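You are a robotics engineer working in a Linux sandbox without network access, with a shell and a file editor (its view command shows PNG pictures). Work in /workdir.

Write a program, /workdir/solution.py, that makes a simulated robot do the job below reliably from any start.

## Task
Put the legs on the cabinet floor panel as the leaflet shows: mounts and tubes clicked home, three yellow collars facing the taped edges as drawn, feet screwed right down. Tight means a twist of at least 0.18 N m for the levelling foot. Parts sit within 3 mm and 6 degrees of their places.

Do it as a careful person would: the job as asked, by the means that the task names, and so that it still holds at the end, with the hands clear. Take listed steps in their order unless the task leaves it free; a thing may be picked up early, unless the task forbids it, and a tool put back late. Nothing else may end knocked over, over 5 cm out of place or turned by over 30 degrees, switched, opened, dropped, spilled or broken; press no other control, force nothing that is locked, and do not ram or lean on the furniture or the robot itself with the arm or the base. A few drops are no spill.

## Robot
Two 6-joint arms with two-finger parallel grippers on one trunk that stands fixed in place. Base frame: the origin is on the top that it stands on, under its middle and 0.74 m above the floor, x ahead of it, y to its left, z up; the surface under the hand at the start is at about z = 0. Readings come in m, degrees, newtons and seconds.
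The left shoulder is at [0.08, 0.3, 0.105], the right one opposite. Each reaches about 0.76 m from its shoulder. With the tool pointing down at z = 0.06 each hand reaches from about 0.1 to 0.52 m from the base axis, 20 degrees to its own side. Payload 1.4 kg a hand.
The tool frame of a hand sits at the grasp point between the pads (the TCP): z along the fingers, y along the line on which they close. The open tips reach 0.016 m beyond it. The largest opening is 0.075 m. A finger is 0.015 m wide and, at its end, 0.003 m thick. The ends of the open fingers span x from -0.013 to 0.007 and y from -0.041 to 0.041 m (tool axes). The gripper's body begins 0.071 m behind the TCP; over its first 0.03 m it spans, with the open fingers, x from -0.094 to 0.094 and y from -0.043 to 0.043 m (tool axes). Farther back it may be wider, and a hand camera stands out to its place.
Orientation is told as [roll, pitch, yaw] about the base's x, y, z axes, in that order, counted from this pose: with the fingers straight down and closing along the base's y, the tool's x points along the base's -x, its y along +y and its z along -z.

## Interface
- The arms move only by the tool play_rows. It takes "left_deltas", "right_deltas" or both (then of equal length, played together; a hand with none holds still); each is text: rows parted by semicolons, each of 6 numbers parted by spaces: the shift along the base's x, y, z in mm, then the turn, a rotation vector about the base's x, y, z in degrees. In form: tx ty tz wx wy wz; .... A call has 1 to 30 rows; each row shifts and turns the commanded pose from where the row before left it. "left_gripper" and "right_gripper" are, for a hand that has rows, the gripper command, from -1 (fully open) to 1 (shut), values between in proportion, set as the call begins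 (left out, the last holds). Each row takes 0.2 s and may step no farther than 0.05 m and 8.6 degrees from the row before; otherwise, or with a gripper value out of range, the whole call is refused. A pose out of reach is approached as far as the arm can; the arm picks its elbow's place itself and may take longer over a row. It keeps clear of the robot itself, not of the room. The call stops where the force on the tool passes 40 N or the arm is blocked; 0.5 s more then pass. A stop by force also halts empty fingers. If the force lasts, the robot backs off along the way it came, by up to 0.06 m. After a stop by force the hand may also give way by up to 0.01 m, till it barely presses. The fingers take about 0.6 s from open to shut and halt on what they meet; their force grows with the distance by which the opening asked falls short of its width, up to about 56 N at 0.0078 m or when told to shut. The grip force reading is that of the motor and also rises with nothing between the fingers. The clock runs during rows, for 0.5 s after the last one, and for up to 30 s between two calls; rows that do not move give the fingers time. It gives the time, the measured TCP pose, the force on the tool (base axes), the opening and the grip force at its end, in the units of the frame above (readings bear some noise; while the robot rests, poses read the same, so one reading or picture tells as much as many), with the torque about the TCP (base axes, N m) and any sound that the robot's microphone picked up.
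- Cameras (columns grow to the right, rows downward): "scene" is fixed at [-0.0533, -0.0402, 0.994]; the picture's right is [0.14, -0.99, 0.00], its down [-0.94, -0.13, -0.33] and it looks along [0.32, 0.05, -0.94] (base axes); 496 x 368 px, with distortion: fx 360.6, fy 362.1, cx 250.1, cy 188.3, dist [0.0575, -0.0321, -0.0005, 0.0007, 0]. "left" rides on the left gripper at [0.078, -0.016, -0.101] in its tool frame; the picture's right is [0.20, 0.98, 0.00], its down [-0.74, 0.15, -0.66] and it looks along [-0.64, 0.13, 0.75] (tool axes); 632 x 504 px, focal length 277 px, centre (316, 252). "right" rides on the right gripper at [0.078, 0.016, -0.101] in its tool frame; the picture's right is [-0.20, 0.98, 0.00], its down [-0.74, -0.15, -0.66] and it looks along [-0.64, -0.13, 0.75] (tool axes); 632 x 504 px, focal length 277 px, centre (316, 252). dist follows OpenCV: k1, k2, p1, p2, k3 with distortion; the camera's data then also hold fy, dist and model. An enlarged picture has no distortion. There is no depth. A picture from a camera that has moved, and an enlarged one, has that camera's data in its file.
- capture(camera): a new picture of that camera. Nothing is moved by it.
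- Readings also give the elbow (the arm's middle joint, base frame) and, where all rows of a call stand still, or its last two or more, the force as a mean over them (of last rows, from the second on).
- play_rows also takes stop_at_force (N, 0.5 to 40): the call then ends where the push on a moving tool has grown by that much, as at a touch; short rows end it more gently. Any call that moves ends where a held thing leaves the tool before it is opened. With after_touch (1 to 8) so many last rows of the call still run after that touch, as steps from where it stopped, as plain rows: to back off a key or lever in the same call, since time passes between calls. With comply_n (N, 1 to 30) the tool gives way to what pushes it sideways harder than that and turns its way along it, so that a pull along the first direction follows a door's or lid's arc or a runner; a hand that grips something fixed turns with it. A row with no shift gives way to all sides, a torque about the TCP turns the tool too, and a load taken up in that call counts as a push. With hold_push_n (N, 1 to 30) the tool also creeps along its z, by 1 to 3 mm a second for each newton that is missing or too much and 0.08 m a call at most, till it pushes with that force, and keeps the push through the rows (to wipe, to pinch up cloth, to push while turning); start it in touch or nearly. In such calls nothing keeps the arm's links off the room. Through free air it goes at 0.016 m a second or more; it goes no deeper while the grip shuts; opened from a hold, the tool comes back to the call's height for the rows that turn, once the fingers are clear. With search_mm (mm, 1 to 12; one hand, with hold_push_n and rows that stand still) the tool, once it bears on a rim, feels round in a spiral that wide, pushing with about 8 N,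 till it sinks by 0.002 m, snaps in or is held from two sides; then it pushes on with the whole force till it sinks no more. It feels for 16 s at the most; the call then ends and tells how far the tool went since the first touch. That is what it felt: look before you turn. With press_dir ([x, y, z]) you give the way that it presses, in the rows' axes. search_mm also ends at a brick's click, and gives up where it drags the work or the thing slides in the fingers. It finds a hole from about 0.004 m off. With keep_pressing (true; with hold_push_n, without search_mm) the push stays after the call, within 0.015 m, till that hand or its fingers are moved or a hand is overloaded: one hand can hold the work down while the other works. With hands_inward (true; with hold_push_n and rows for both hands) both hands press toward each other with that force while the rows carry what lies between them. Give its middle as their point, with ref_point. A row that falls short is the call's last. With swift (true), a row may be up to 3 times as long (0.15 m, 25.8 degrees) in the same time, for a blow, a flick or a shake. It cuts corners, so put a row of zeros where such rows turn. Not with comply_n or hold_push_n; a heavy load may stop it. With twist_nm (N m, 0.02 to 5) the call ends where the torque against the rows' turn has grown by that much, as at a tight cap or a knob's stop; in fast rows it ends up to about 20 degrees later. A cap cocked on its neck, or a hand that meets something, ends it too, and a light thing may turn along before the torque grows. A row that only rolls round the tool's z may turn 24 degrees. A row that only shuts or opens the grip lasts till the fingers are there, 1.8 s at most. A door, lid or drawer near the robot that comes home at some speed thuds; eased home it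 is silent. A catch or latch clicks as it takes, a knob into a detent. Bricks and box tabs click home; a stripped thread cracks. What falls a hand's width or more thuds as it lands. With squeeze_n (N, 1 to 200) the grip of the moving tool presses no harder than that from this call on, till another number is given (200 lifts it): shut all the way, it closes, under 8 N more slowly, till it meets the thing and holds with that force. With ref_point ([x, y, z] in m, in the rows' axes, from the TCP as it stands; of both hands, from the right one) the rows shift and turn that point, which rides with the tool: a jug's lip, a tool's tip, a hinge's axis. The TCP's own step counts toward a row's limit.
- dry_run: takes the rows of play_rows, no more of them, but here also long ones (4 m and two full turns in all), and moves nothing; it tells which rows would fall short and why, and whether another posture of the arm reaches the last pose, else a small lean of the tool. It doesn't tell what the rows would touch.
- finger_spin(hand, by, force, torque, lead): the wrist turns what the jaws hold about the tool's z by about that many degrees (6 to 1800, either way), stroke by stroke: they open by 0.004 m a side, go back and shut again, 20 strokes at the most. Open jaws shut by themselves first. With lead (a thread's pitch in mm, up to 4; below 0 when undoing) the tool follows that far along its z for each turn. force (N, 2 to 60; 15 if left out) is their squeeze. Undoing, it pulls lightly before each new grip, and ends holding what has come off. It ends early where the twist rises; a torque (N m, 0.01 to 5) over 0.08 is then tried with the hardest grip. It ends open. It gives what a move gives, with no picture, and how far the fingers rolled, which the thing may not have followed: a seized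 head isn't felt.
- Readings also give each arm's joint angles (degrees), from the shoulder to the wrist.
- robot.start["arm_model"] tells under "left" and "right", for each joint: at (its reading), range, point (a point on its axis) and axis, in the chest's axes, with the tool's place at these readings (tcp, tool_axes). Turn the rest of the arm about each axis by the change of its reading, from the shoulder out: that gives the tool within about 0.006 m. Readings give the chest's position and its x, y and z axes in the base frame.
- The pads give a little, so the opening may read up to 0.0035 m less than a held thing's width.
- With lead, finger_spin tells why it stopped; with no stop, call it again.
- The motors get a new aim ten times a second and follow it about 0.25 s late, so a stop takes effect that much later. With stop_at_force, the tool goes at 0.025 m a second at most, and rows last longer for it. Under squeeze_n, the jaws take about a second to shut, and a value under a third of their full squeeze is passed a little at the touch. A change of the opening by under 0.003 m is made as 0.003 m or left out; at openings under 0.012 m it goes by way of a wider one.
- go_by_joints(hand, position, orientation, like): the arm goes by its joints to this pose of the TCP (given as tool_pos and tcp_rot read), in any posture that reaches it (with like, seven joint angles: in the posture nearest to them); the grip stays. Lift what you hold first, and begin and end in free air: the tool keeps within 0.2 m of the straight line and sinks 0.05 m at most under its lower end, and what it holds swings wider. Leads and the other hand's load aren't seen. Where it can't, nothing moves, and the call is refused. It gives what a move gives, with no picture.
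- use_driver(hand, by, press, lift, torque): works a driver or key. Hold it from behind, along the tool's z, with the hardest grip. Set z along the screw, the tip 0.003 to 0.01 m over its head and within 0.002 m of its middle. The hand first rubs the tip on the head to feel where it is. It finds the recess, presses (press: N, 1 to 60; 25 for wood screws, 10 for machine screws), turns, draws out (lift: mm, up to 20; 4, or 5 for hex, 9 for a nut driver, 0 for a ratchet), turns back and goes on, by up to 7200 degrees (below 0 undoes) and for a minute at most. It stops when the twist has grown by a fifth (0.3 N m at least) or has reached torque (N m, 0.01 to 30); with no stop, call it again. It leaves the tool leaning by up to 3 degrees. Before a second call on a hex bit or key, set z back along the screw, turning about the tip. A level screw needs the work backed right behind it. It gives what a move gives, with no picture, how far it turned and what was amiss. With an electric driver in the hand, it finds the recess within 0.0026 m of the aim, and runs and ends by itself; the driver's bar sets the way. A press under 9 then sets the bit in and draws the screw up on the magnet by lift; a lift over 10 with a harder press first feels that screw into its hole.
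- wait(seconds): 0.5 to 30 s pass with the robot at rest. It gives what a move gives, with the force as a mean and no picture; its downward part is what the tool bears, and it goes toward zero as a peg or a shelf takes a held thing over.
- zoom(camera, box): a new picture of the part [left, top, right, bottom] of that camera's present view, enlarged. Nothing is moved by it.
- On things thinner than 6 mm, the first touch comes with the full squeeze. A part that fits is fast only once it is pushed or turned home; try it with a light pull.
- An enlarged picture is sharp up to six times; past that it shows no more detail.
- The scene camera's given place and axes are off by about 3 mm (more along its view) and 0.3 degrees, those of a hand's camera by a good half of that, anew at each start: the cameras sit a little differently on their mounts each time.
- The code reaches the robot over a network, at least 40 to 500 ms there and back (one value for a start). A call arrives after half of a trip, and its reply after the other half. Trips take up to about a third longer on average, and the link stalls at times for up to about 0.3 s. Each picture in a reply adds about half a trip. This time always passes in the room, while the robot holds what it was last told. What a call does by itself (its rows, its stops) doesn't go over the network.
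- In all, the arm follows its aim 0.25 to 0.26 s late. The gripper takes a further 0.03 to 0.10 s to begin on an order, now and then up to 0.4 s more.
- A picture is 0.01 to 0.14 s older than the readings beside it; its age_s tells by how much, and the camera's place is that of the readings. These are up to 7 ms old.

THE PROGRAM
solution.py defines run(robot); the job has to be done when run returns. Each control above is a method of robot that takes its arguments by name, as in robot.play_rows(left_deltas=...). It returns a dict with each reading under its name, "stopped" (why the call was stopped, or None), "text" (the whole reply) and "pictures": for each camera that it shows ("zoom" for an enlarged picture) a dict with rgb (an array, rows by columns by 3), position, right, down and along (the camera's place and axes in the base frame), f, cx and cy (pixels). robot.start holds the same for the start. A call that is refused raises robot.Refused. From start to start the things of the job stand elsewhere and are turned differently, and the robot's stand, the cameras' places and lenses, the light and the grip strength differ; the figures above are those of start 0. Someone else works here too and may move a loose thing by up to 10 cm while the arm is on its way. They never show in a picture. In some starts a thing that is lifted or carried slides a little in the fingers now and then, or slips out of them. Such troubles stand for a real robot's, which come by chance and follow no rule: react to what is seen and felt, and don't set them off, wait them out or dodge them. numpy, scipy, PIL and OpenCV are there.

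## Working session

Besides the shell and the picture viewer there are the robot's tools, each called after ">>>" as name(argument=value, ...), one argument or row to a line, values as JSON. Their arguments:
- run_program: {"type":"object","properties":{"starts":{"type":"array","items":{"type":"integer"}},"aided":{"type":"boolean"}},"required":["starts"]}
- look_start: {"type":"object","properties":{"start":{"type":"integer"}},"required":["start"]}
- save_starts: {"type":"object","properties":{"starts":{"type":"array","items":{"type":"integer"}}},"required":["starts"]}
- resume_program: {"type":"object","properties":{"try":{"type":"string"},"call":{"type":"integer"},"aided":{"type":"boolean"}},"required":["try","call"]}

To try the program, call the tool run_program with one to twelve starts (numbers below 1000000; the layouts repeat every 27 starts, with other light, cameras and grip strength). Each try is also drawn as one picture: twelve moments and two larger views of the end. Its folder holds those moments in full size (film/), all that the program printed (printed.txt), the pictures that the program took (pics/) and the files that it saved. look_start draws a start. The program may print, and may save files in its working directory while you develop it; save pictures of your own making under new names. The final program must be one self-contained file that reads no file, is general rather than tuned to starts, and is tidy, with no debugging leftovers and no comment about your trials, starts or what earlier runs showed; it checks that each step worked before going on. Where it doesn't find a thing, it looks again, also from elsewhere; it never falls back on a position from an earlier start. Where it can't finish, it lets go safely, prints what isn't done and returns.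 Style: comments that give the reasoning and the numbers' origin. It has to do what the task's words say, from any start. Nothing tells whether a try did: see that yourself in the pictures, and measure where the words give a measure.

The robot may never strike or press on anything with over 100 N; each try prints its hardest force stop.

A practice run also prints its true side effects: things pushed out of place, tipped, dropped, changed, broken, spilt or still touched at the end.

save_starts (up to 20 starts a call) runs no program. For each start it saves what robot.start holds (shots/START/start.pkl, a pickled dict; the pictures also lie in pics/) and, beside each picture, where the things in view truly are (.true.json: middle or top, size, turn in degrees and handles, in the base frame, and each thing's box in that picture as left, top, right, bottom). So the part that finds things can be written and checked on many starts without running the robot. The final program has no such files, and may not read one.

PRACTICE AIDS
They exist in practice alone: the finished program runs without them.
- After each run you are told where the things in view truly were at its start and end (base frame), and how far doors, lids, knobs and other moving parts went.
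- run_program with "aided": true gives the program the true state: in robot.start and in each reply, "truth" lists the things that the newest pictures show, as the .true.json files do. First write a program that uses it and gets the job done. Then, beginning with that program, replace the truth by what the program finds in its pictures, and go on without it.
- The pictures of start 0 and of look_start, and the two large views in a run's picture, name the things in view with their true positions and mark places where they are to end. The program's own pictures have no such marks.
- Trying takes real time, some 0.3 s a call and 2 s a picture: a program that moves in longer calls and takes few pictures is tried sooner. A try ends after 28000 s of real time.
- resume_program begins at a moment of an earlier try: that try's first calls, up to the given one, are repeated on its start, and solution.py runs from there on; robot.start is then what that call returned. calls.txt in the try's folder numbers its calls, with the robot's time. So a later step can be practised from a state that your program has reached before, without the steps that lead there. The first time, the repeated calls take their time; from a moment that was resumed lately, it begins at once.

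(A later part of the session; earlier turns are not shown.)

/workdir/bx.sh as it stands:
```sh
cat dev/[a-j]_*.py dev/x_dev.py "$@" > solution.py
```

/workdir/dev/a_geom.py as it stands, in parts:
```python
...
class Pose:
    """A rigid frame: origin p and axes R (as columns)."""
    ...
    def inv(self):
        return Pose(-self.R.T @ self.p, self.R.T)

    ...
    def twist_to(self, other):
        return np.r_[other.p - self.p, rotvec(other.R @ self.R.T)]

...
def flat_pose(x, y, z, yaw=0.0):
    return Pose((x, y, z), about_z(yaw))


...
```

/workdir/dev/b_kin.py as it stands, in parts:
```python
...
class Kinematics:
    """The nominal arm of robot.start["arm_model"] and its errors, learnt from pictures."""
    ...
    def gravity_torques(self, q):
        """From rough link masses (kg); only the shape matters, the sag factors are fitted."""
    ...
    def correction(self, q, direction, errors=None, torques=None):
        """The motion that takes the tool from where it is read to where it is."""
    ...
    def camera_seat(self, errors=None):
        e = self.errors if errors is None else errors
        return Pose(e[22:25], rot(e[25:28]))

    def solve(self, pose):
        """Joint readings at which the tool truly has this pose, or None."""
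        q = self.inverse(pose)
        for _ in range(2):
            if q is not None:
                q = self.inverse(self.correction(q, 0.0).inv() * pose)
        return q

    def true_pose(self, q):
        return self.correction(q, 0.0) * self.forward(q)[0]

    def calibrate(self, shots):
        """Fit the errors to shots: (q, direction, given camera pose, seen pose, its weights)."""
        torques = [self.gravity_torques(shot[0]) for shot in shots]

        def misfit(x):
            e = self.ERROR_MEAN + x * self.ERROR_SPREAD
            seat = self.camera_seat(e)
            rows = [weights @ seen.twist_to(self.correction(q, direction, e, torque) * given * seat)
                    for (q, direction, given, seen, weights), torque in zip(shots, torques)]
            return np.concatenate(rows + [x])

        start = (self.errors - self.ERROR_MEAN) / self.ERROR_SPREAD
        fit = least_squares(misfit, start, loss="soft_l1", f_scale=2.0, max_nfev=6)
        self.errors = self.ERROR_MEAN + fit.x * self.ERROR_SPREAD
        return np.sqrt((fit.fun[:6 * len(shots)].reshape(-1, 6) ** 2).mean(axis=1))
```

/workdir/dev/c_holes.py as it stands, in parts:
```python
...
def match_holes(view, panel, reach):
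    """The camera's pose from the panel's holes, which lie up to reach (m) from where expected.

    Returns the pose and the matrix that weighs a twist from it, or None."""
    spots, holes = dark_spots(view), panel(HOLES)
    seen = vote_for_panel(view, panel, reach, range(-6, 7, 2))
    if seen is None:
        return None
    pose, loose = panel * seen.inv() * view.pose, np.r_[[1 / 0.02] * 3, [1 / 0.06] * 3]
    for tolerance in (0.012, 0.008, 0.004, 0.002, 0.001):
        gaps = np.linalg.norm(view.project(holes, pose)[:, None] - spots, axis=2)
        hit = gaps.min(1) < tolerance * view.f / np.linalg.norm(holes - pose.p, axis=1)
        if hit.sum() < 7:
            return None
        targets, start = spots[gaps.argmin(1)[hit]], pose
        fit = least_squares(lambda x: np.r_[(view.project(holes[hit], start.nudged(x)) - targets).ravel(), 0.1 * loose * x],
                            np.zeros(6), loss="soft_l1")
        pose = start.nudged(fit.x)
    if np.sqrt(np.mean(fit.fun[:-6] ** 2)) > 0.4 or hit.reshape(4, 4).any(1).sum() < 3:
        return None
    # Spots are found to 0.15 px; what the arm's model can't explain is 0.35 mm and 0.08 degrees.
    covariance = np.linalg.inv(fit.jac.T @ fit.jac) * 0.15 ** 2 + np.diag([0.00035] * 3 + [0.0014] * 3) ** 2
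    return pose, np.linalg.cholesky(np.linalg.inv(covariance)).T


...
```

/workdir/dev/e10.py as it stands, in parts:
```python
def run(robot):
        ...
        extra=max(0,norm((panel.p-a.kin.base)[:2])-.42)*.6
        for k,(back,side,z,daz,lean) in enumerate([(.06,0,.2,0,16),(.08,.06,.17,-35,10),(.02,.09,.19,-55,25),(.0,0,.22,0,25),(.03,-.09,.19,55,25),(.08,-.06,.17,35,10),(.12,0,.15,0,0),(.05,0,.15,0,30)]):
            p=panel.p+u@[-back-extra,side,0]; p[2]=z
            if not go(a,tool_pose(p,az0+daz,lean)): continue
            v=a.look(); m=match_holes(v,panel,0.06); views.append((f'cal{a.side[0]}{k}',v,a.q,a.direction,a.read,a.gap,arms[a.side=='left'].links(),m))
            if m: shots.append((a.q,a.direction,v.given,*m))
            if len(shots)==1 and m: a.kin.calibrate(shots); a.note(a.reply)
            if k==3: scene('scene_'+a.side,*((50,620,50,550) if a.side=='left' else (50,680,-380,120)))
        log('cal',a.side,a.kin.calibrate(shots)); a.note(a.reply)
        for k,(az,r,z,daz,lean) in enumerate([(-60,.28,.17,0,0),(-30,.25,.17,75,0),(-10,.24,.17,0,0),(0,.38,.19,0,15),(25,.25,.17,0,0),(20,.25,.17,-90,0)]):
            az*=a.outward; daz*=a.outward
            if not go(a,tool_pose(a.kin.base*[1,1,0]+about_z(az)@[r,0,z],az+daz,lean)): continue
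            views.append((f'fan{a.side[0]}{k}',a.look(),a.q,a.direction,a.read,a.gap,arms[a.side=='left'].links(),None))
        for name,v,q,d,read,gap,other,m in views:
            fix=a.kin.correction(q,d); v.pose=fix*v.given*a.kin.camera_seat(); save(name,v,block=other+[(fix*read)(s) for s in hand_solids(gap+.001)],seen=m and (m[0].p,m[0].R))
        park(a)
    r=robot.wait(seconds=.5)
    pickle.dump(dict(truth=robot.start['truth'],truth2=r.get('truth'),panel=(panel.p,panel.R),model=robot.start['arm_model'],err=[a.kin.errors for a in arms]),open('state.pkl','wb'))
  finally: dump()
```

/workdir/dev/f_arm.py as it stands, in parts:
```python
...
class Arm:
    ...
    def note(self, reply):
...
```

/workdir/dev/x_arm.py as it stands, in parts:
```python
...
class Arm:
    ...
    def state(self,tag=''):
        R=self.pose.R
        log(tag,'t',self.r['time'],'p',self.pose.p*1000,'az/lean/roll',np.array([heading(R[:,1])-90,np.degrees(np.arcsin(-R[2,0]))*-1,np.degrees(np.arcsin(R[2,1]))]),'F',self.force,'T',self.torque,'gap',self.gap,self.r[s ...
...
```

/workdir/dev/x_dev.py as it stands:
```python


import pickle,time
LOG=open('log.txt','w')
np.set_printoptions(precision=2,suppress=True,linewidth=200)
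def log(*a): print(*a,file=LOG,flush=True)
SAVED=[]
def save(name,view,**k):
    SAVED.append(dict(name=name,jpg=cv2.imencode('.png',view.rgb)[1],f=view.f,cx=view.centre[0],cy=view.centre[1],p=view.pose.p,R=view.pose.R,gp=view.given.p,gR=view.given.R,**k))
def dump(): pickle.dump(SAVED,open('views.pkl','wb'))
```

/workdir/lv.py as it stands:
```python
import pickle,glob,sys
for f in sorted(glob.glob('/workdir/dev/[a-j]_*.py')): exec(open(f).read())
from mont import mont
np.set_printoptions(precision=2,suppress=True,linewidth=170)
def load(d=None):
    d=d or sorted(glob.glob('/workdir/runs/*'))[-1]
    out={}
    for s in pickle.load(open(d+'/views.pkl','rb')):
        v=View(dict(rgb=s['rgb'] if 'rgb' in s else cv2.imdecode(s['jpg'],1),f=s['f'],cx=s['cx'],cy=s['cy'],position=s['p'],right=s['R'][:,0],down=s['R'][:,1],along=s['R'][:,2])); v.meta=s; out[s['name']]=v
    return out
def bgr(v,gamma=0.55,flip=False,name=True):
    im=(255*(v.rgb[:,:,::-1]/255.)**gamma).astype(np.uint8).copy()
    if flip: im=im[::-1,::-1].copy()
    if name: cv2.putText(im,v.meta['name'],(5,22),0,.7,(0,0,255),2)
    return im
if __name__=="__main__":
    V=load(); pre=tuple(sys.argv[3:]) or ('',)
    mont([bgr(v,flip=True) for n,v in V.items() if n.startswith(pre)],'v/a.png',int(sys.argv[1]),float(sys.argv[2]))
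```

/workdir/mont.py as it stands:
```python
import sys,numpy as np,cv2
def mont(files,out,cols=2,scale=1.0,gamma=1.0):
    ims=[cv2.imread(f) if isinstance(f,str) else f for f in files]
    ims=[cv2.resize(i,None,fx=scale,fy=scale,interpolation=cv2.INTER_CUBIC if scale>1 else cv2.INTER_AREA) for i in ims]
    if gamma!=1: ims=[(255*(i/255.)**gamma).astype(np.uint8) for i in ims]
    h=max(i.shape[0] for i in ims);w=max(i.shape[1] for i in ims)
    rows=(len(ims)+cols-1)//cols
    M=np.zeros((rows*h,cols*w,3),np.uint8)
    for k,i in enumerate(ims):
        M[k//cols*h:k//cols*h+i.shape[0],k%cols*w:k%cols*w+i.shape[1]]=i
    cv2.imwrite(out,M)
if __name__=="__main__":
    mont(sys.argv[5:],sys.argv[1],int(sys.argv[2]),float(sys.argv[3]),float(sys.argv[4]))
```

View /workdir/v/a.png

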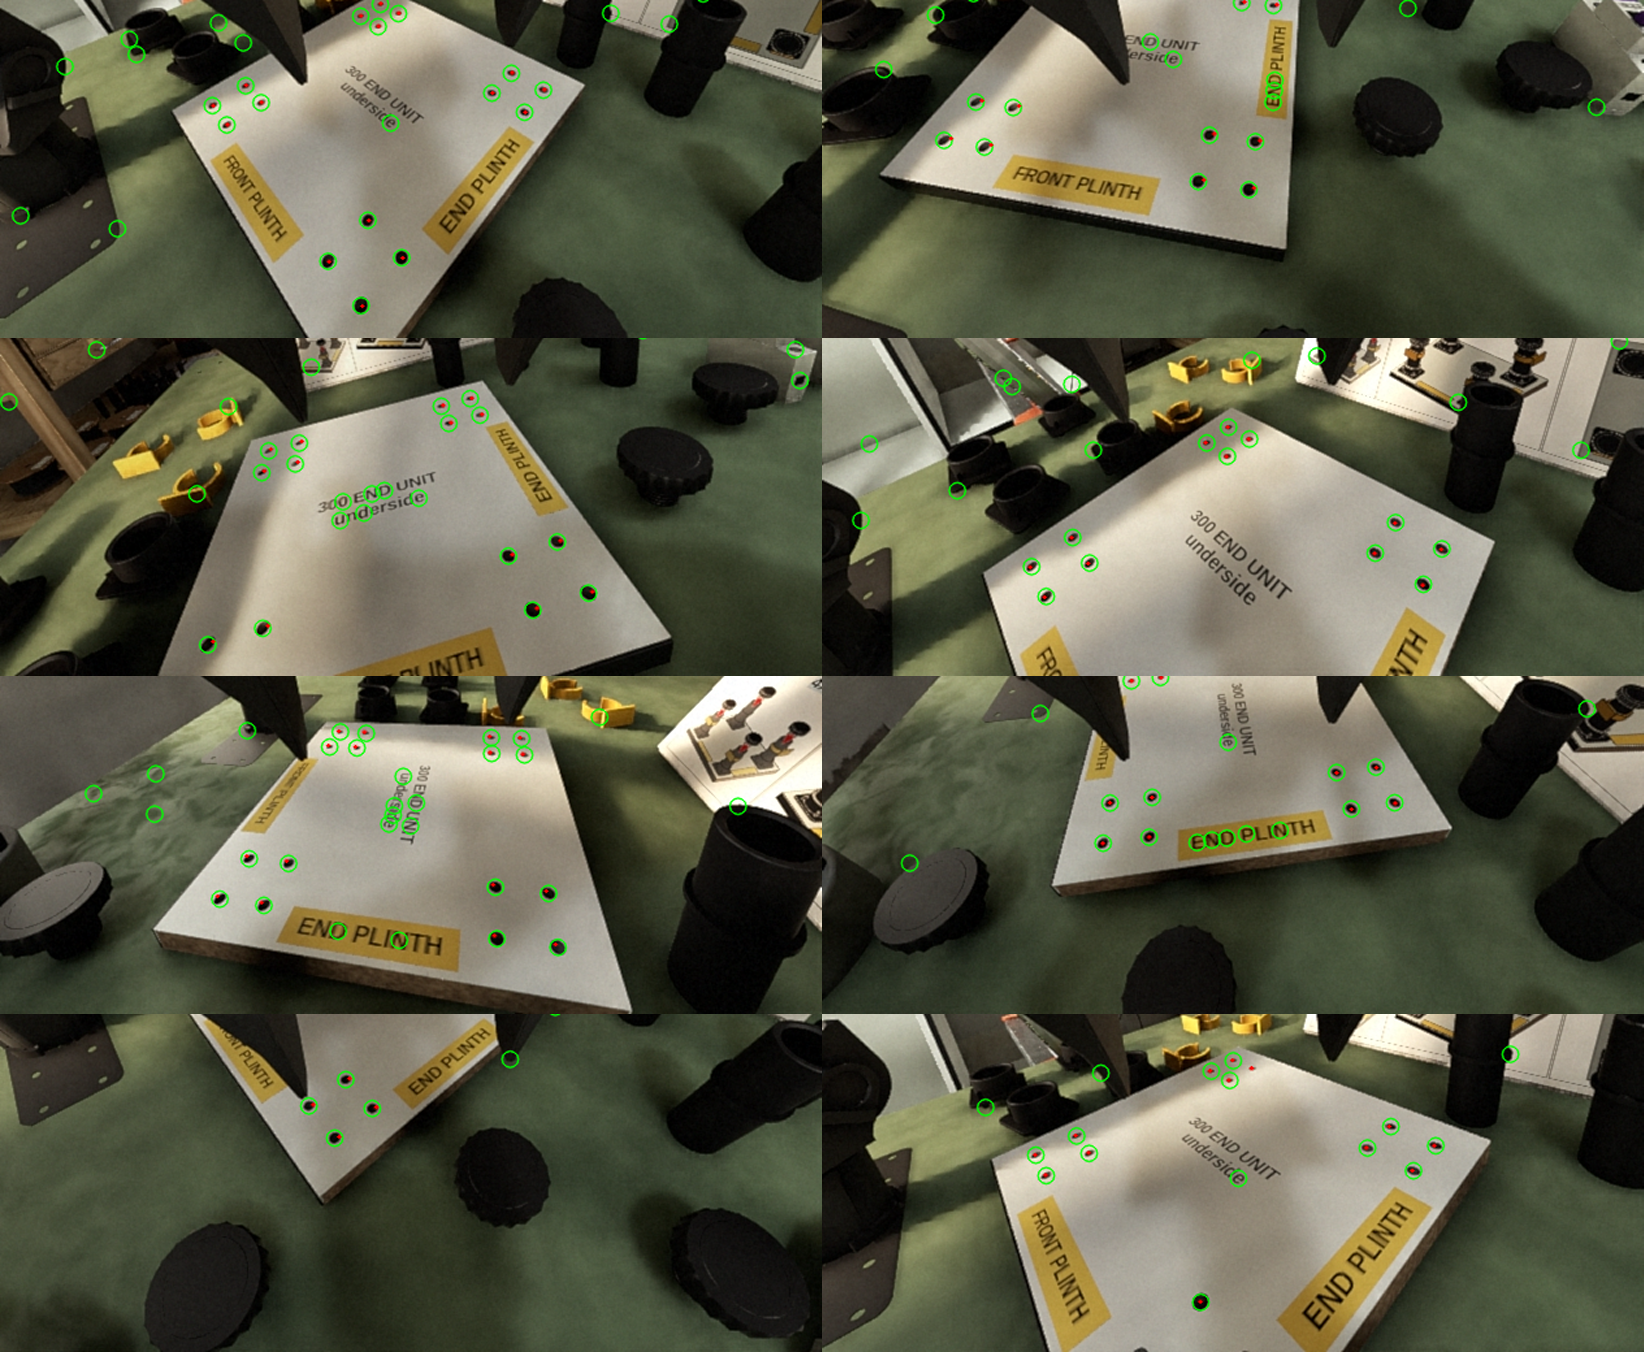

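```bash
cd /workdir && python3 - <<'EOF'
s=open('dev/b_kin.py').read()
a=s.index('    def calibrate(')
s=s[:a]+'''    def calibrate(self, shots):
        """Fit the errors to shots: (q, direction, given camera pose, seen pose, its weights).

        Returns each shot's misfit in standard deviations."""
        torques = [self.gravity_torques(shot[0]) for shot in shots]

        def misfit(x):
            e = self.ERROR_MEAN + x * self.ERROR_SPREAD
            seat = self.camera_seat(e)
            return np.concatenate([weights @ seen.twist_to(self.correction(q, direction, e, torque) * given * seat)
                                   for (q, direction, given, seen, weights), torque in zip(shots, torques)])

        x, trust = (self.errors - self.ERROR_MEAN) / self.ERROR_SPREAD, np.ones(6 * len(shots))
        for _ in range(3):
            misses = misfit(x)
            rows = np.array([misfit(x + 0.01 * unit) - misses for unit in np.eye(len(x))]).T / 0.01
            for _ in range(4):    # a shot that disagrees with the others loses its weight
                step = np.linalg.solve(rows.T * trust @ rows + np.eye(len(x)), -rows.T * trust @ misses - x)
                sizes = np.sqrt(((misses + rows @ step).reshape(-1, 6) ** 2).mean(axis=1))
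                trust = np.repeat(1 / (1 + (sizes / 2) ** 2), 6)
            x = x + step
        self.errors = self.ERROR_MEAN + x * self.ERROR_SPREAD
        return sizes
'''
open('dev/b_kin.py','w').write(s)
s=open('dev/c_holes.py').read()
s=s.replace("range(-6, 7, 2))","range(-12, 13, 2))").replace("for tolerance in (0.012, 0.008, 0.004, 0.002, 0.001):","for tolerance in (0.014, 0.012, 0.008, 0.004, 0.002, 0.001):")
open('dev/c_holes.py','w').write(s)
s=open('dev/e10.py').read()
s=s.replace("log('cal',a.side,a.kin.calibrate(shots)); a.note(a.reply)","""log('cal',a.side,a.kin.calibrate(shots)); shots=[]
        for name,v,q,d,read,gap,other,m in views:
            v.pose=a.kin.correction(q,d)*v.given*a.kin.camera_seat(); m=match_holes(v,panel,.03)
            if m: shots.append((q,d,v.given,*m))
        log('cal',a.side,a.kin.calibrate(shots),((a.kin.errors-a.kin.ERROR_MEAN)/a.kin.ERROR_SPREAD).round(1)); a.note(a.reply)""")
s=s.replace("seen=m and (m[0].p,m[0].R))","q=q,d=d)")
open('dev/e10.py','w').write(s)
EOF
sh bx.sh dev/e10.py
```

```text
(no output)
```

>>> run_program(
  starts=[1,2,4,7,12,19],
  aided=true,
)

```text
start 1: the program ran to its end; ended at 125 s after 69 calls; force stops 0; side effects: none; picture: runs/017_start1/film.png
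truly, at the start (base frame, m): cabinet floor panel middle [0.345, 0.148, 0.009], turned -87.0 degrees; plinth collar middle [0.406, 0.336, 0.012], turned -71.0 degrees; plinth collar middle [0.404, 0.423, 0.012], turned -111.0 degrees; plinth collar middle [0.478, 0.378, 0.012], turned -4.0 degrees; leg mount middle [0.157, 0.302, 0.018], turned -100.0 degrees; leg tube middle [0.388, -0.037, 0.052], turned -99.0 degrees; levelling foot middle [0.144, 0.007, 0.021], turned -105.0 degrees; leg mount middle [0.151, 0.44, 0.018], turned -114.0 degrees; leg tube middle [0.389, -0.166, 0.052], turned -85.0 degrees; levelling foot middle [0.123, -0.114, 0.021], turned -95.0 degrees; leg mount middle [0.271, 0.346, 0.018], turned -59.0 degrees; leg tube middle [0.451, -0.032, 0.052], turned -96.0 degrees; levelling foot middle [0.299, -0.044, 0.021], turned -104.0 degrees; leg mount middle [0.248, 0.456, 0.018], turned -83.0 degrees; leg tube middle [0.591, -0.072, 0.052], turned -56.0 degrees; levelling foot middle [0.213, -0.079, 0.021], turned -60.0 degrees
truly, at the end (base frame, m): cabinet floor panel middle [0.345, 0.148, 0.009], turned -87.0 degrees; plinth collar middle [0.406, 0.336, 0.012], turned -71.0 degrees; plinth collar middle [0.404, 0.423, 0.012], turned -111.0 degrees; plinth collar middle [0.478, 0.378, 0.012], turned -4.0 degrees; leg mount middle [0.157, 0.302, 0.018], turned -100.0 degrees; leg tube middle [0.388, -0.037, 0.052], turned -99.0 degrees; levelling foot middle [0.144, 0.007, 0.021], turned -105.0 degrees; leg tube middle [0.389, -0.166, 0.052], turned -85.0 degrees; levelling foot middle [0.123, -0.114, 0.021], turned -95.0 degrees; leg mount middle [0.271, 0.346, 0.018], turned -59.0 degrees; leg tube middle [0.451, -0.032, 0.052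], turned -96.0 degrees; levelling foot middle [0.299, -0.044, 0.021], turned -104.0 degrees; leg mount middle [0.248, 0.456, 0.018], turned -83.0 degrees; leg tube middle [0.591, -0.072, 0.052], turned -56.0 degrees; levelling foot middle [0.213, -0.079, 0.021], turned -60.0 degrees; orange washer breaker middle [0.23, -0.363, 0.037], turned -90.0 degrees

start 2: the program ran to its end; ended at 111 s after 69 calls; force stops 0; side effects: none; picture: runs/017_start2/film.png
truly, at the start (base frame, m): cabinet floor panel middle [0.313, 0.137, 0.009], turned -85.0 degrees; plinth collar middle [0.38, 0.326, 0.012], turned -85.0 degrees; plinth collar middle [0.446, 0.436, 0.012], turned -106.0 degrees; plinth collar middle [0.469, 0.329, 0.012], turned 12.0 degrees; leg mount middle [0.183, 0.347, 0.018], turned -62.0 degrees; leg tube middle [0.378, -0.046, 0.052], turned -93.0 degrees; levelling foot middle [0.189, -0.058, 0.021], turned -99.0 degrees; leg mount middle [0.167, 0.442, 0.018], turned -120.0 degrees; leg tube middle [0.381, -0.109, 0.052], turned -101.0 degrees; levelling foot middle [0.089, -0.098, 0.021], turned -60.0 degrees; leg mount middle [0.293, 0.349, 0.018], turned -93.0 degrees; leg tube middle [0.471, -0.049, 0.052], turned -119.0 degrees; levelling foot middle [0.289, -0.061, 0.021], turned -89.0 degrees; leg mount middle [0.305, 0.437, 0.018], turned -73.0 degrees; leg tube middle [0.549, -0.047, 0.052], turned -52.0 degrees; levelling foot middle [0.25, -0.162, 0.021], turned -111.0 degrees
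truly, at the end (base frame, m): cabinet floor panel middle [0.313, 0.137, 0.009], turned -85.0 degrees; plinth collar middle [0.38, 0.326, 0.012], turned -85.0 degrees; plinth collar middle [0.446, 0.436, 0.012], turned -106.0 degrees; plinth collar middle [0.469, 0.329, 0.012], turned 12.0 degrees; leg mount middle [0.183, 0.347, 0.018], turned -62.0 degrees; leg tube middle [0.378, -0.046, 0.052], turned -93.0 degrees; levelling foot middle [0.189, -0.058, 0.021], turned -99.0 degrees; leg mount middle [0.167, 0.442, 0.018], turned -120.0 degrees; leg tube middle [0.381, -0.109, 0.052], turned -101.0 degrees; levelling foot middle [0.089, -0.098, 0.021], turned -60.0 degrees; leg mount middle [0.293, 0.349, 0.018], turned -93.0 degrees; leg tube middle [0.471, -0.049, 0.052], turned -119.0 degrees; levelling foot middle [0.289, -0.061, 0.021], turned -89.0 degrees; leg mount middle [0.305, 0.437, 0.018], turned -73.0 degrees; leg tube middle [0.549, -0.047, 0.052], turned -52.0 degrees; levelling foot middle [0.25, -0.162, 0.021], turned -111.0 degrees

start 4: the program ran to its end; ended at 134 s after 69 calls; force stops 0; side effects: ladder is still touched; picture: runs/017_start4/film.png
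truly, at the start (base frame, m): cabinet floor panel middle [0.358, 0.057, 0.009], turned -92.0 degrees; plinth collar middle [0.398, 0.238, 0.012], turned -86.0 degrees; plinth collar middle [0.368, 0.332, 0.012], turned -118.0 degrees; plinth collar middle [0.469, 0.322, 0.012], turned -10.0 degrees; leg mount middle [0.148, 0.173, 0.018], turned -97.0 degrees; leg tube middle [0.374, -0.155, 0.052], turned -99.0 degrees; levelling foot middle [0.209, -0.153, 0.021], turned -118.0 degrees; leg mount middle [0.182, 0.263, 0.018], turned -110.0 degrees; leg tube middle [0.387, -0.243, 0.052], turned -75.0 degrees; levelling foot middle [0.115, -0.162, 0.021], turned -56.0 degrees; leg mount middle [0.291, 0.253, 0.018], turned -82.0 degrees; leg tube middle [0.47, -0.137, 0.052], turned -124.0 degrees; levelling foot middle [0.295, -0.133, 0.021], turned -80.0 degrees; leg mount middle [0.25, 0.353, 0.018], turned -80.0 degrees; leg tube middle [0.519, -0.218, 0.052], turned -112.0 degrees; levelling foot middle [0.25, -0.244, 0.021], turned -94.0 degrees
truly, at the end (base frame, m): cabinet floor panel middle [0.358, 0.057, 0.009], turned -92.0 degrees; plinth collar middle [0.398, 0.238, 0.012], turned -86.0 degrees; plinth collar middle [0.368, 0.332, 0.012], turned -118.0 degrees; plinth collar middle [0.469, 0.322, 0.012], turned -10.0 degrees; leg mount middle [0.148, 0.173, 0.018], turned -97.0 degrees; leg tube middle [0.374, -0.155, 0.052], turned -99.0 degrees; levelling foot middle [0.209, -0.153, 0.021], turned -118.0 degrees; leg mount middle [0.182, 0.263, 0.018], turned -110.0 degrees; leg tube middle [0.387, -0.243, 0.052], turned -75.0 degrees; levelling foot middle [0.115, -0.162, 0.021], turned -56.0 degrees; leg mount middle [0.291, 0.253, 0.018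], turned -82.0 degrees; leg tube middle [0.47, -0.137, 0.052], turned -124.0 degrees; levelling foot middle [0.295, -0.133, 0.021], turned -80.0 degrees; leg mount middle [0.25, 0.353, 0.018], turned -80.0 degrees; leg tube middle [0.519, -0.218, 0.052], turned -112.0 degrees; levelling foot middle [0.25, -0.244, 0.021], turned -94.0 degrees

start 7: the program ran to its end; ended at 108 s after 69 calls; force stops 0; side effects: none; picture: runs/017_start7/film.png
truly, at the start (base frame, m): cabinet floor panel middle [0.292, 0.152, 0.009], turned -88.0 degrees; plinth collar middle [0.374, 0.333, 0.012], turned -89.0 degrees; plinth collar middle [0.458, 0.426, 0.012], turned -86.0 degrees; plinth collar middle [0.499, 0.355, 0.012], turned 23.0 degrees; leg mount middle [0.202, 0.34, 0.018], turned -72.0 degrees; leg tube middle [0.476, 0.053, 0.052], turned -86.0 degrees; levelling foot middle [0.104, 0.009, 0.021], turned -88.0 degrees; leg mount middle [0.177, 0.439, 0.018], turned -94.0 degrees; leg tube middle [0.396, -0.117, 0.052], turned -86.0 degrees; levelling foot middle [0.106, -0.088, 0.021], turned -67.0 degrees; leg mount middle [0.3, 0.335, 0.018], turned -95.0 degrees; leg tube middle [0.474, -0.032, 0.052], turned -71.0 degrees; levelling foot middle [0.252, -0.048, 0.021], turned -98.0 degrees; leg mount middle [0.277, 0.449, 0.018], turned -87.0 degrees; leg tube middle [0.485, -0.147, 0.052], turned -101.0 degrees; levelling foot middle [0.307, -0.155, 0.021], turned -95.0 degrees
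truly, at the end (base frame, m): cabinet floor panel middle [0.292, 0.152, 0.009], turned -88.0 degrees; plinth collar middle [0.374, 0.333, 0.012], turned -89.0 degrees; plinth collar middle [0.458, 0.426, 0.012], turned -86.0 degrees; plinth collar middle [0.499, 0.355, 0.012], turned 23.0 degrees; leg mount middle [0.202, 0.34, 0.018], turned -72.0 degrees; leg tube middle [0.476, 0.053, 0.052], turned -86.0 degrees; levelling foot middle [0.104, 0.009, 0.021], turned -88.0 degrees; leg mount middle [0.177, 0.439, 0.018], turned -94.0 degrees; leg tube middle [0.396, -0.117, 0.052], turned -86.0 degrees; levelling foot middle [0.106, -0.088, 0.021], turned -67.0 degrees; leg mount middle [0.3, 0.335, 0.018], turned -95.0 degrees; leg tube middle [0.474, -0.032, 0.052], turned -71.0 degrees; levelling foot middle [0.252, -0.048, 0.021], turned -98.0 degrees; leg mount middle [0.277, 0.449, 0.018], turned -87.0 degrees; leg tube middle [0.485, -0.147, 0.052], turned -101.0 degrees; levelling foot middle [0.307, -0.155, 0.021], turned -95.0 degrees

start 12: the program ran to its end; ended at 110 s after 69 calls; force stops 0; side effects: none; picture: runs/017_start12/film.png
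truly, at the start (base frame, m): cabinet floor panel middle [0.302, 0.138, 0.009], turned -92.0 degrees; plinth collar middle [0.489, 0.236, 0.012], turned -93.0 degrees; plinth collar middle [0.392, 0.32, 0.012], turned -124.0 degrees; plinth collar middle [0.431, 0.429, 0.012], turned 32.0 degrees; leg mount middle [0.194, 0.351, 0.018], turned -99.0 degrees; leg tube middle [0.37, -0.047, 0.052], turned -93.0 degrees; levelling foot middle [0.217, -0.046, 0.021], turned -95.0 degrees; leg mount middle [0.153, 0.447, 0.018], turned -119.0 degrees; leg tube middle [0.377, -0.149, 0.052], turned -106.0 degrees; levelling foot middle [0.166, -0.126, 0.021], turned -78.0 degrees; leg mount middle [0.297, 0.35, 0.018], turned -112.0 degrees; leg tube middle [0.494, -0.058, 0.052], turned -104.0 degrees; levelling foot middle [0.295, -0.046, 0.021], turned -97.0 degrees; leg mount middle [0.32, 0.453, 0.018], turned -100.0 degrees; leg tube middle [0.478, -0.169, 0.052], turned -72.0 degrees; levelling foot middle [0.282, -0.148, 0.021], turned -65.0 degrees
truly, at the end (base frame, m): cabinet floor panel middle [0.302, 0.138, 0.009], turned -92.0 degrees; plinth collar middle [0.489, 0.236, 0.012], turned -93.0 degrees; plinth collar middle [0.392, 0.32, 0.012], turned -124.0 degrees; plinth collar middle [0.431, 0.429, 0.012], turned 32.0 degrees; leg mount middle [0.194, 0.351, 0.018], turned -99.0 degrees; leg tube middle [0.37, -0.047, 0.052], turned -93.0 degrees; levelling foot middle [0.217, -0.046, 0.021], turned -95.0 degrees; leg mount middle [0.153, 0.447, 0.018], turned -119.0 degrees; leg tube middle [0.377, -0.149, 0.052], turned -106.0 degrees; levelling foot middle [0.166, -0.126, 0.021], turned -78.0 degrees; leg mount middle [0.297, 0.35, 0.018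], turned -112.0 degrees; leg tube middle [0.494, -0.058, 0.052], turned -104.0 degrees; levelling foot middle [0.295, -0.046, 0.021], turned -97.0 degrees; leg mount middle [0.32, 0.453, 0.018], turned -100.0 degrees; leg tube middle [0.478, -0.169, 0.052], turned -72.0 degrees; levelling foot middle [0.282, -0.148, 0.021], turned -65.0 degrees

start 19: the program ran to its end; ended at 116 s after 69 calls; force stops 0; side effects: ladder is still touched; picture: runs/017_start19/film.png
truly, at the start (base frame, m): cabinet floor panel middle [0.3, 0.049, 0.009], turned -87.0 degrees; plinth collar middle [0.369, 0.248, 0.012], turned -89.0 degrees; plinth collar middle [0.392, 0.332, 0.012], turned -106.0 degrees; plinth collar middle [0.464, 0.283, 0.012], turned 1.0 degrees; leg mount middle [0.108, 0.158, 0.018], turned -69.0 degrees; leg tube middle [0.366, -0.133, 0.052], turned -89.0 degrees; levelling foot middle [0.192, -0.147, 0.021], turned -56.0 degrees; leg mount middle [0.227, 0.32, 0.018], turned -72.0 degrees; leg tube middle [0.403, -0.213, 0.052], turned -95.0 degrees; levelling foot middle [0.109, -0.165, 0.021], turned -95.0 degrees; leg mount middle [0.287, 0.237, 0.018], turned -91.0 degrees; leg tube middle [0.495, -0.086, 0.052], turned -102.0 degrees; levelling foot middle [0.286, -0.157, 0.021], turned -99.0 degrees; leg mount middle [0.313, 0.349, 0.018], turned -85.0 degrees; leg tube middle [0.495, -0.175, 0.052], turned -66.0 degrees; levelling foot middle [0.293, -0.257, 0.021], turned -70.0 degrees
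truly, at the end (base frame, m): cabinet floor panel middle [0.3, 0.049, 0.009], turned -87.0 degrees; plinth collar middle [0.369, 0.248, 0.012], turned -89.0 degrees; plinth collar middle [0.392, 0.332, 0.012], turned -106.0 degrees; plinth collar middle [0.464, 0.283, 0.012], turned 1.0 degrees; leg mount middle [0.108, 0.158, 0.018], turned -69.0 degrees; leg tube middle [0.366, -0.133, 0.052], turned -89.0 degrees; levelling foot middle [0.192, -0.147, 0.021], turned -56.0 degrees; leg mount middle [0.227, 0.32, 0.018], turned -72.0 degrees; leg tube middle [0.403, -0.213, 0.052], turned -95.0 degrees; levelling foot middle [0.109, -0.165, 0.021], turned -95.0 degrees; leg mount middle [0.287, 0.237, 0.018], turned -91.0 degrees; leg tube middle [0.495, -0.086, 0.052], turned -102.0 degrees; levelling foot middle [0.286, -0.157, 0.021], turned -99.0 degrees; leg mount middle [0.313, 0.349, 0.018], turned -85.0 degrees; leg tube middle [0.495, -0.175, 0.052], turned -66.0 degrees; levelling foot middle [0.293, -0.257, 0.021], turned -70.0 degrees
```

```bash
cd /workdir && cat runs/017*/log.txt | sed 's/  */ /g'
```

```text
panel [346.21 153.32 18. ] 2.0 [0.345, 0.148, 0.009] 3.0
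panel [346.3 154.26 18. ] 2.5 [-0.61 1.09 2.02 0.09 -0.16 -3.57]
cal left [0.43 0.35 0.14 0.32 0.39 0.49 0.54]
cal left [0.43 0.35 0.14 0.32 0.39 0.49 0.54] [ 0.1 0.4 0.2 1.5 0.4 -0.2 -0.3 -0. -0. -0.2 0.3 -0.3 0. -0.5 0.1 -0.1 1.5 0.5 -0.8 0.4 -0.1 -0.1 -0.2 -0.6 0.5 0.5 0.5 0.5]
cal right [0.91 0.25 0.76 0.18 0.63 0.69 0.48]
cal right [0.91 0.25 0.76 0.18 0.63 0.69 0.48] [-0.1 1.1 0.3 0.7 -0.5 1. -0.2 0.4 0. -0.1 1.3 -0.2 0.1 0. 0.5 0.2 0.7 -0.1 0. -0.7 -1.5 -0.1 0.5 -0.6 -1.3 0.6 0.2 0.1]
panel [301.27 141.56 18. ] -2.0 [0.302, 0.138, 0.009] -2.0
panel [302.54 140.58 18. ] -2.0 [ 5.01 9.88 -3.84 -2.92 2.47 -3.95]
cal left [0.49 0.47 0.5 0.48 0.24 0.6 0.53]
cal left [0.49 0.47 0.5 0.48 0.24 0.6 0.53] [-0.2 0.2 -0.5 0.6 -0.7 -0.2 0.4 -0.2 0.3 0. 0.3 0.2 0.1 -0.3 -0.2 0.4 0.7 0.3 -0.4 0.5 0.1 0.1 -0.1 -0.1 -0.7 -0.9 0.4 0.4]
cal right [0.47 0.52 0.29 0.33 0.34 1.54 0.39 0.35]
cal right [0.47 0.52 0.29 0.33 0.34 1.54 0.39 0.35] [-0.2 -0. -0.7 -0. -0.1 0.2 -0.1 -0.1 0.2 0.1 1.1 -0.1 0. 0.2 -0.2 -0.2 -0.3 0.5 -0.5 -0.3 0.6 -0.1 0.7 0.2 -1.2 0.5 0.9 0.6]
panel [308.87 51.33 18. ] 2.0 [0.3, 0.049, 0.009] 3.0
panel [308.73 50.27 18. ] 2.5 [ 9.29 0.05 -2.69 0.93 8.14 -0.54]
cal left [0.39 0.51 0.32 0.52 0.29 0.4 0.44 1.03]
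cal left [0.39 0.51 0.32 0.52 0.29 0.4 0.44 1.03] [-0.5 -0.1 -0. 1.4 -0.5 -0.5 0.1 0.1 0.2 0.1 0.7 -0.3 -0.1 -0.2 -0.1 0. 2. 0.1 -0.6 0.6 0.5 0.3 -0.8 0.7 1.9 -0.1 0.3 0.5]
cal right [0.35 0.35 0.57 0.34 0.42 0.72 0.91]
cal right [0.53 0.4 0.38 0.56 0.37 0.47 0.76 0.84] [ 0.7 1. 0.1 2.2 1.1 -0.3 -0.1 0. 0.4 -0. 0.1 0.1 0.1 -0.6 0.2 0.1 2.6 0.1 -1. -1.3 -1. 0.4 -0.2 0.7 -1.6 0.5 -0.2 -0.2]
panel [313.86 127.81 18. ] 4.0 [0.313, 0.137, 0.009] 5.0
panel [313.38 127.69 18. ] 4.0 [ 2.64 -4.88 -4.42 3.37 0.63 -2.14]
cal left [0.39 0.25 0.32 0.27 0.65 1.07 0.47]
cal left [0.39 0.25 0.32 0.27 0.65 1.07 0.47] [ 0.4 0.5 -0. 0.1 0.1 -0.5 0.1 -0.2 0.2 0.1 -0.1 -0. 0.2 -0.4 -0.1 0.4 0.2 -0.9 -0.2 0. -0.4 -0.3 -0.5 0.5 1. -1.2 0.1 0.2]
cal right [0.3 0.58 0.34 0.34 0.58 0.19]
cal right [1.05 0.34 0.29 0.63 0.36 0.44 0.55 0.28] [-0. 0.8 -0.3 2.1 0.9 -1.4 0.1 -0.2 0.5 0.2 0. -0.5 0. -0.1 0.5 0.3 1.3 -0.6 -1.1 -1.3 -0.8 -0. 0.2 0.1 -0.6 -0.1 -0.2 -0.4]
panel [355.13 55.86 18. ] -2.0 [0.358, 0.057, 0.009] -2.0
panel [354.7 54.77 18. ] -2.5 [-3.55 1.56 0.53 -1.16 -2.62 -3.21]
cal left [0.3 0.4 0.49 0.45 0.49 0.7 0.38]
cal left [0.3 0.4 0.49 0.45 0.49 0.7 0.38] [ 0.6 0.3 -0.3 0.7 1.3 0. -0. -0.1 0.3 -0. -0.1 0.1 -0.1 -0.4 -0. 0. 0.2 -0.6 -0.3 0.6 -0. -0.3 0.1 0.8 0.2 -0.4 0. -0. ]
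cal right [0.34 0.4 0.24 0.49 0.48 0.69 0.9 0.74]
cal right [0.34 0.4 0.24 0.49 0.48 0.69 0.9 0.74] [-0.1 0.3 0.1 0.2 0.3 -0.4 0.2 -0. 0.5 0. 0.7 -0.1 0. 0.2 -0.1 -0.1 -0.1 -0. -0.3 -0.3 -0.7 -0.1 -0.2 0. -0.2 -0.2 -0. 0. ]
panel [292.88 151.64 18. ] 2.0 [0.292, 0.152, 0.009] 2.0
panel [292.25 151.31 18. ] 2.0 [-0.77 -2.74 2.57 1.53 0.3 2.09]
cal left [0.46 0.41 0.45 0.39 0.28 0.97 0.47]
cal left [0.46 0.41 0.45 0.39 0.28 0.97 0.47] [-0. 0.1 -0.5 0.1 0.2 1.4 0.1 -0.1 0.1 0. 0.9 -0.1 -0.2 -0.1 -0.3 0.1 -0.1 0.2 -0.3 0. 0.6 0. 0.1 -0.4 -0.6 0.3 0.5 0.4]
cal right [0.48 0.53 0.72 0.26]
cal right [1.81 0.64 0.57 0.43 0.51 0.88 0.6 0.73] [ 0.2 0.8 0.4 1.9 -0.4 1.6 -0.4 0.1 -0.1 0.1 0.6 0.2 -0.1 0.2 0.7 0.3 1.8 -0.8 -0.9 -0.8 -1. 0.1 -0.5 0.2 1.1 -0.3 0.6 0.8]
```

```bash
cd /workdir && cat > t.py <<'EOF'
from lv import *
for d in sorted(glob.glob('runs/017*')):
    S=pickle.load(open(d+'/state.pkl','rb')); T=[t for t in S['truth'] if 'panel' in t['name']][0]
    F=flat_pose(*T['centre'][:2],.018,T['yaw']+90)*Pose(*S['panel']).inv()
    for s,e in zip(('left','right'),S['err']):
        k=Kinematics(S['model'][s],np.array([0,0,.105])); k.errors=e
        print(d[-7:],s,k.home.twist_to(F*k.true_pose(k.q0))*([1000]*3+[57]*3),(F(k.base+e[16:19])-k.base)*1000)
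import glob
mont([cv2.imread(sorted(glob.glob('runs/017_start4/film/*'))[-1]),cv2.imread(sorted(glob.glob('runs/017_start19/film/*'))[-1])],'v/a.png',2,1)
EOF
python3 t.py
```

```text
_start1 left [-2.98  1.26  0.3   1.06  3.01 -0.13] [11.95 -3.72 -3.32]
_start1 right [ 0.27 -2.36  1.99  0.57  1.61 -2.56] [ 9.64 -9.98  0.12]
start12 left [ 1.46 -1.88  1.31 -1.24  0.85 -0.36] [ 6.87  0.45 -1.67]
start12 right [-2.6   1.97  0.76  0.1  -0.63 -0.72] [-3.11  2.38 -2.1 ]
start19 left [-4.41  2.06  1.53 -0.75  2.62 -0.34] [ 8.87 -2.64 -2.22]
start19 right [-0.35 -1.44  1.06 -2.81  4.47  2.26] [20.53 -2.47 -3.85]
_start2 left [-3.95  0.06  0.6   0.23  0.11 -1.21] [-1.19 -4.29 -0.82]
_start2 right [ 1.94 -3.07  1.81 -2.17  3.94  5.12] [20.07 -0.41 -4.28]
_start4 left [-3.64 -0.13  1.87  2.93  1.04 -0.21] [ 2.98 -5.93 -1.33]
_start4 right [ 1.66 -1.15  1.06 -0.7   0.16  1.42] [ 5.68 -0.79 -1.31]
_start7 left [-2.54  0.52  0.56  0.42  0.02  4.25] [-1.05  2.41 -1.22]
_start7 right [-1.05  0.18  1.07  0.1   3.93 -4.73] [17.89 -7.25 -3.44]
```

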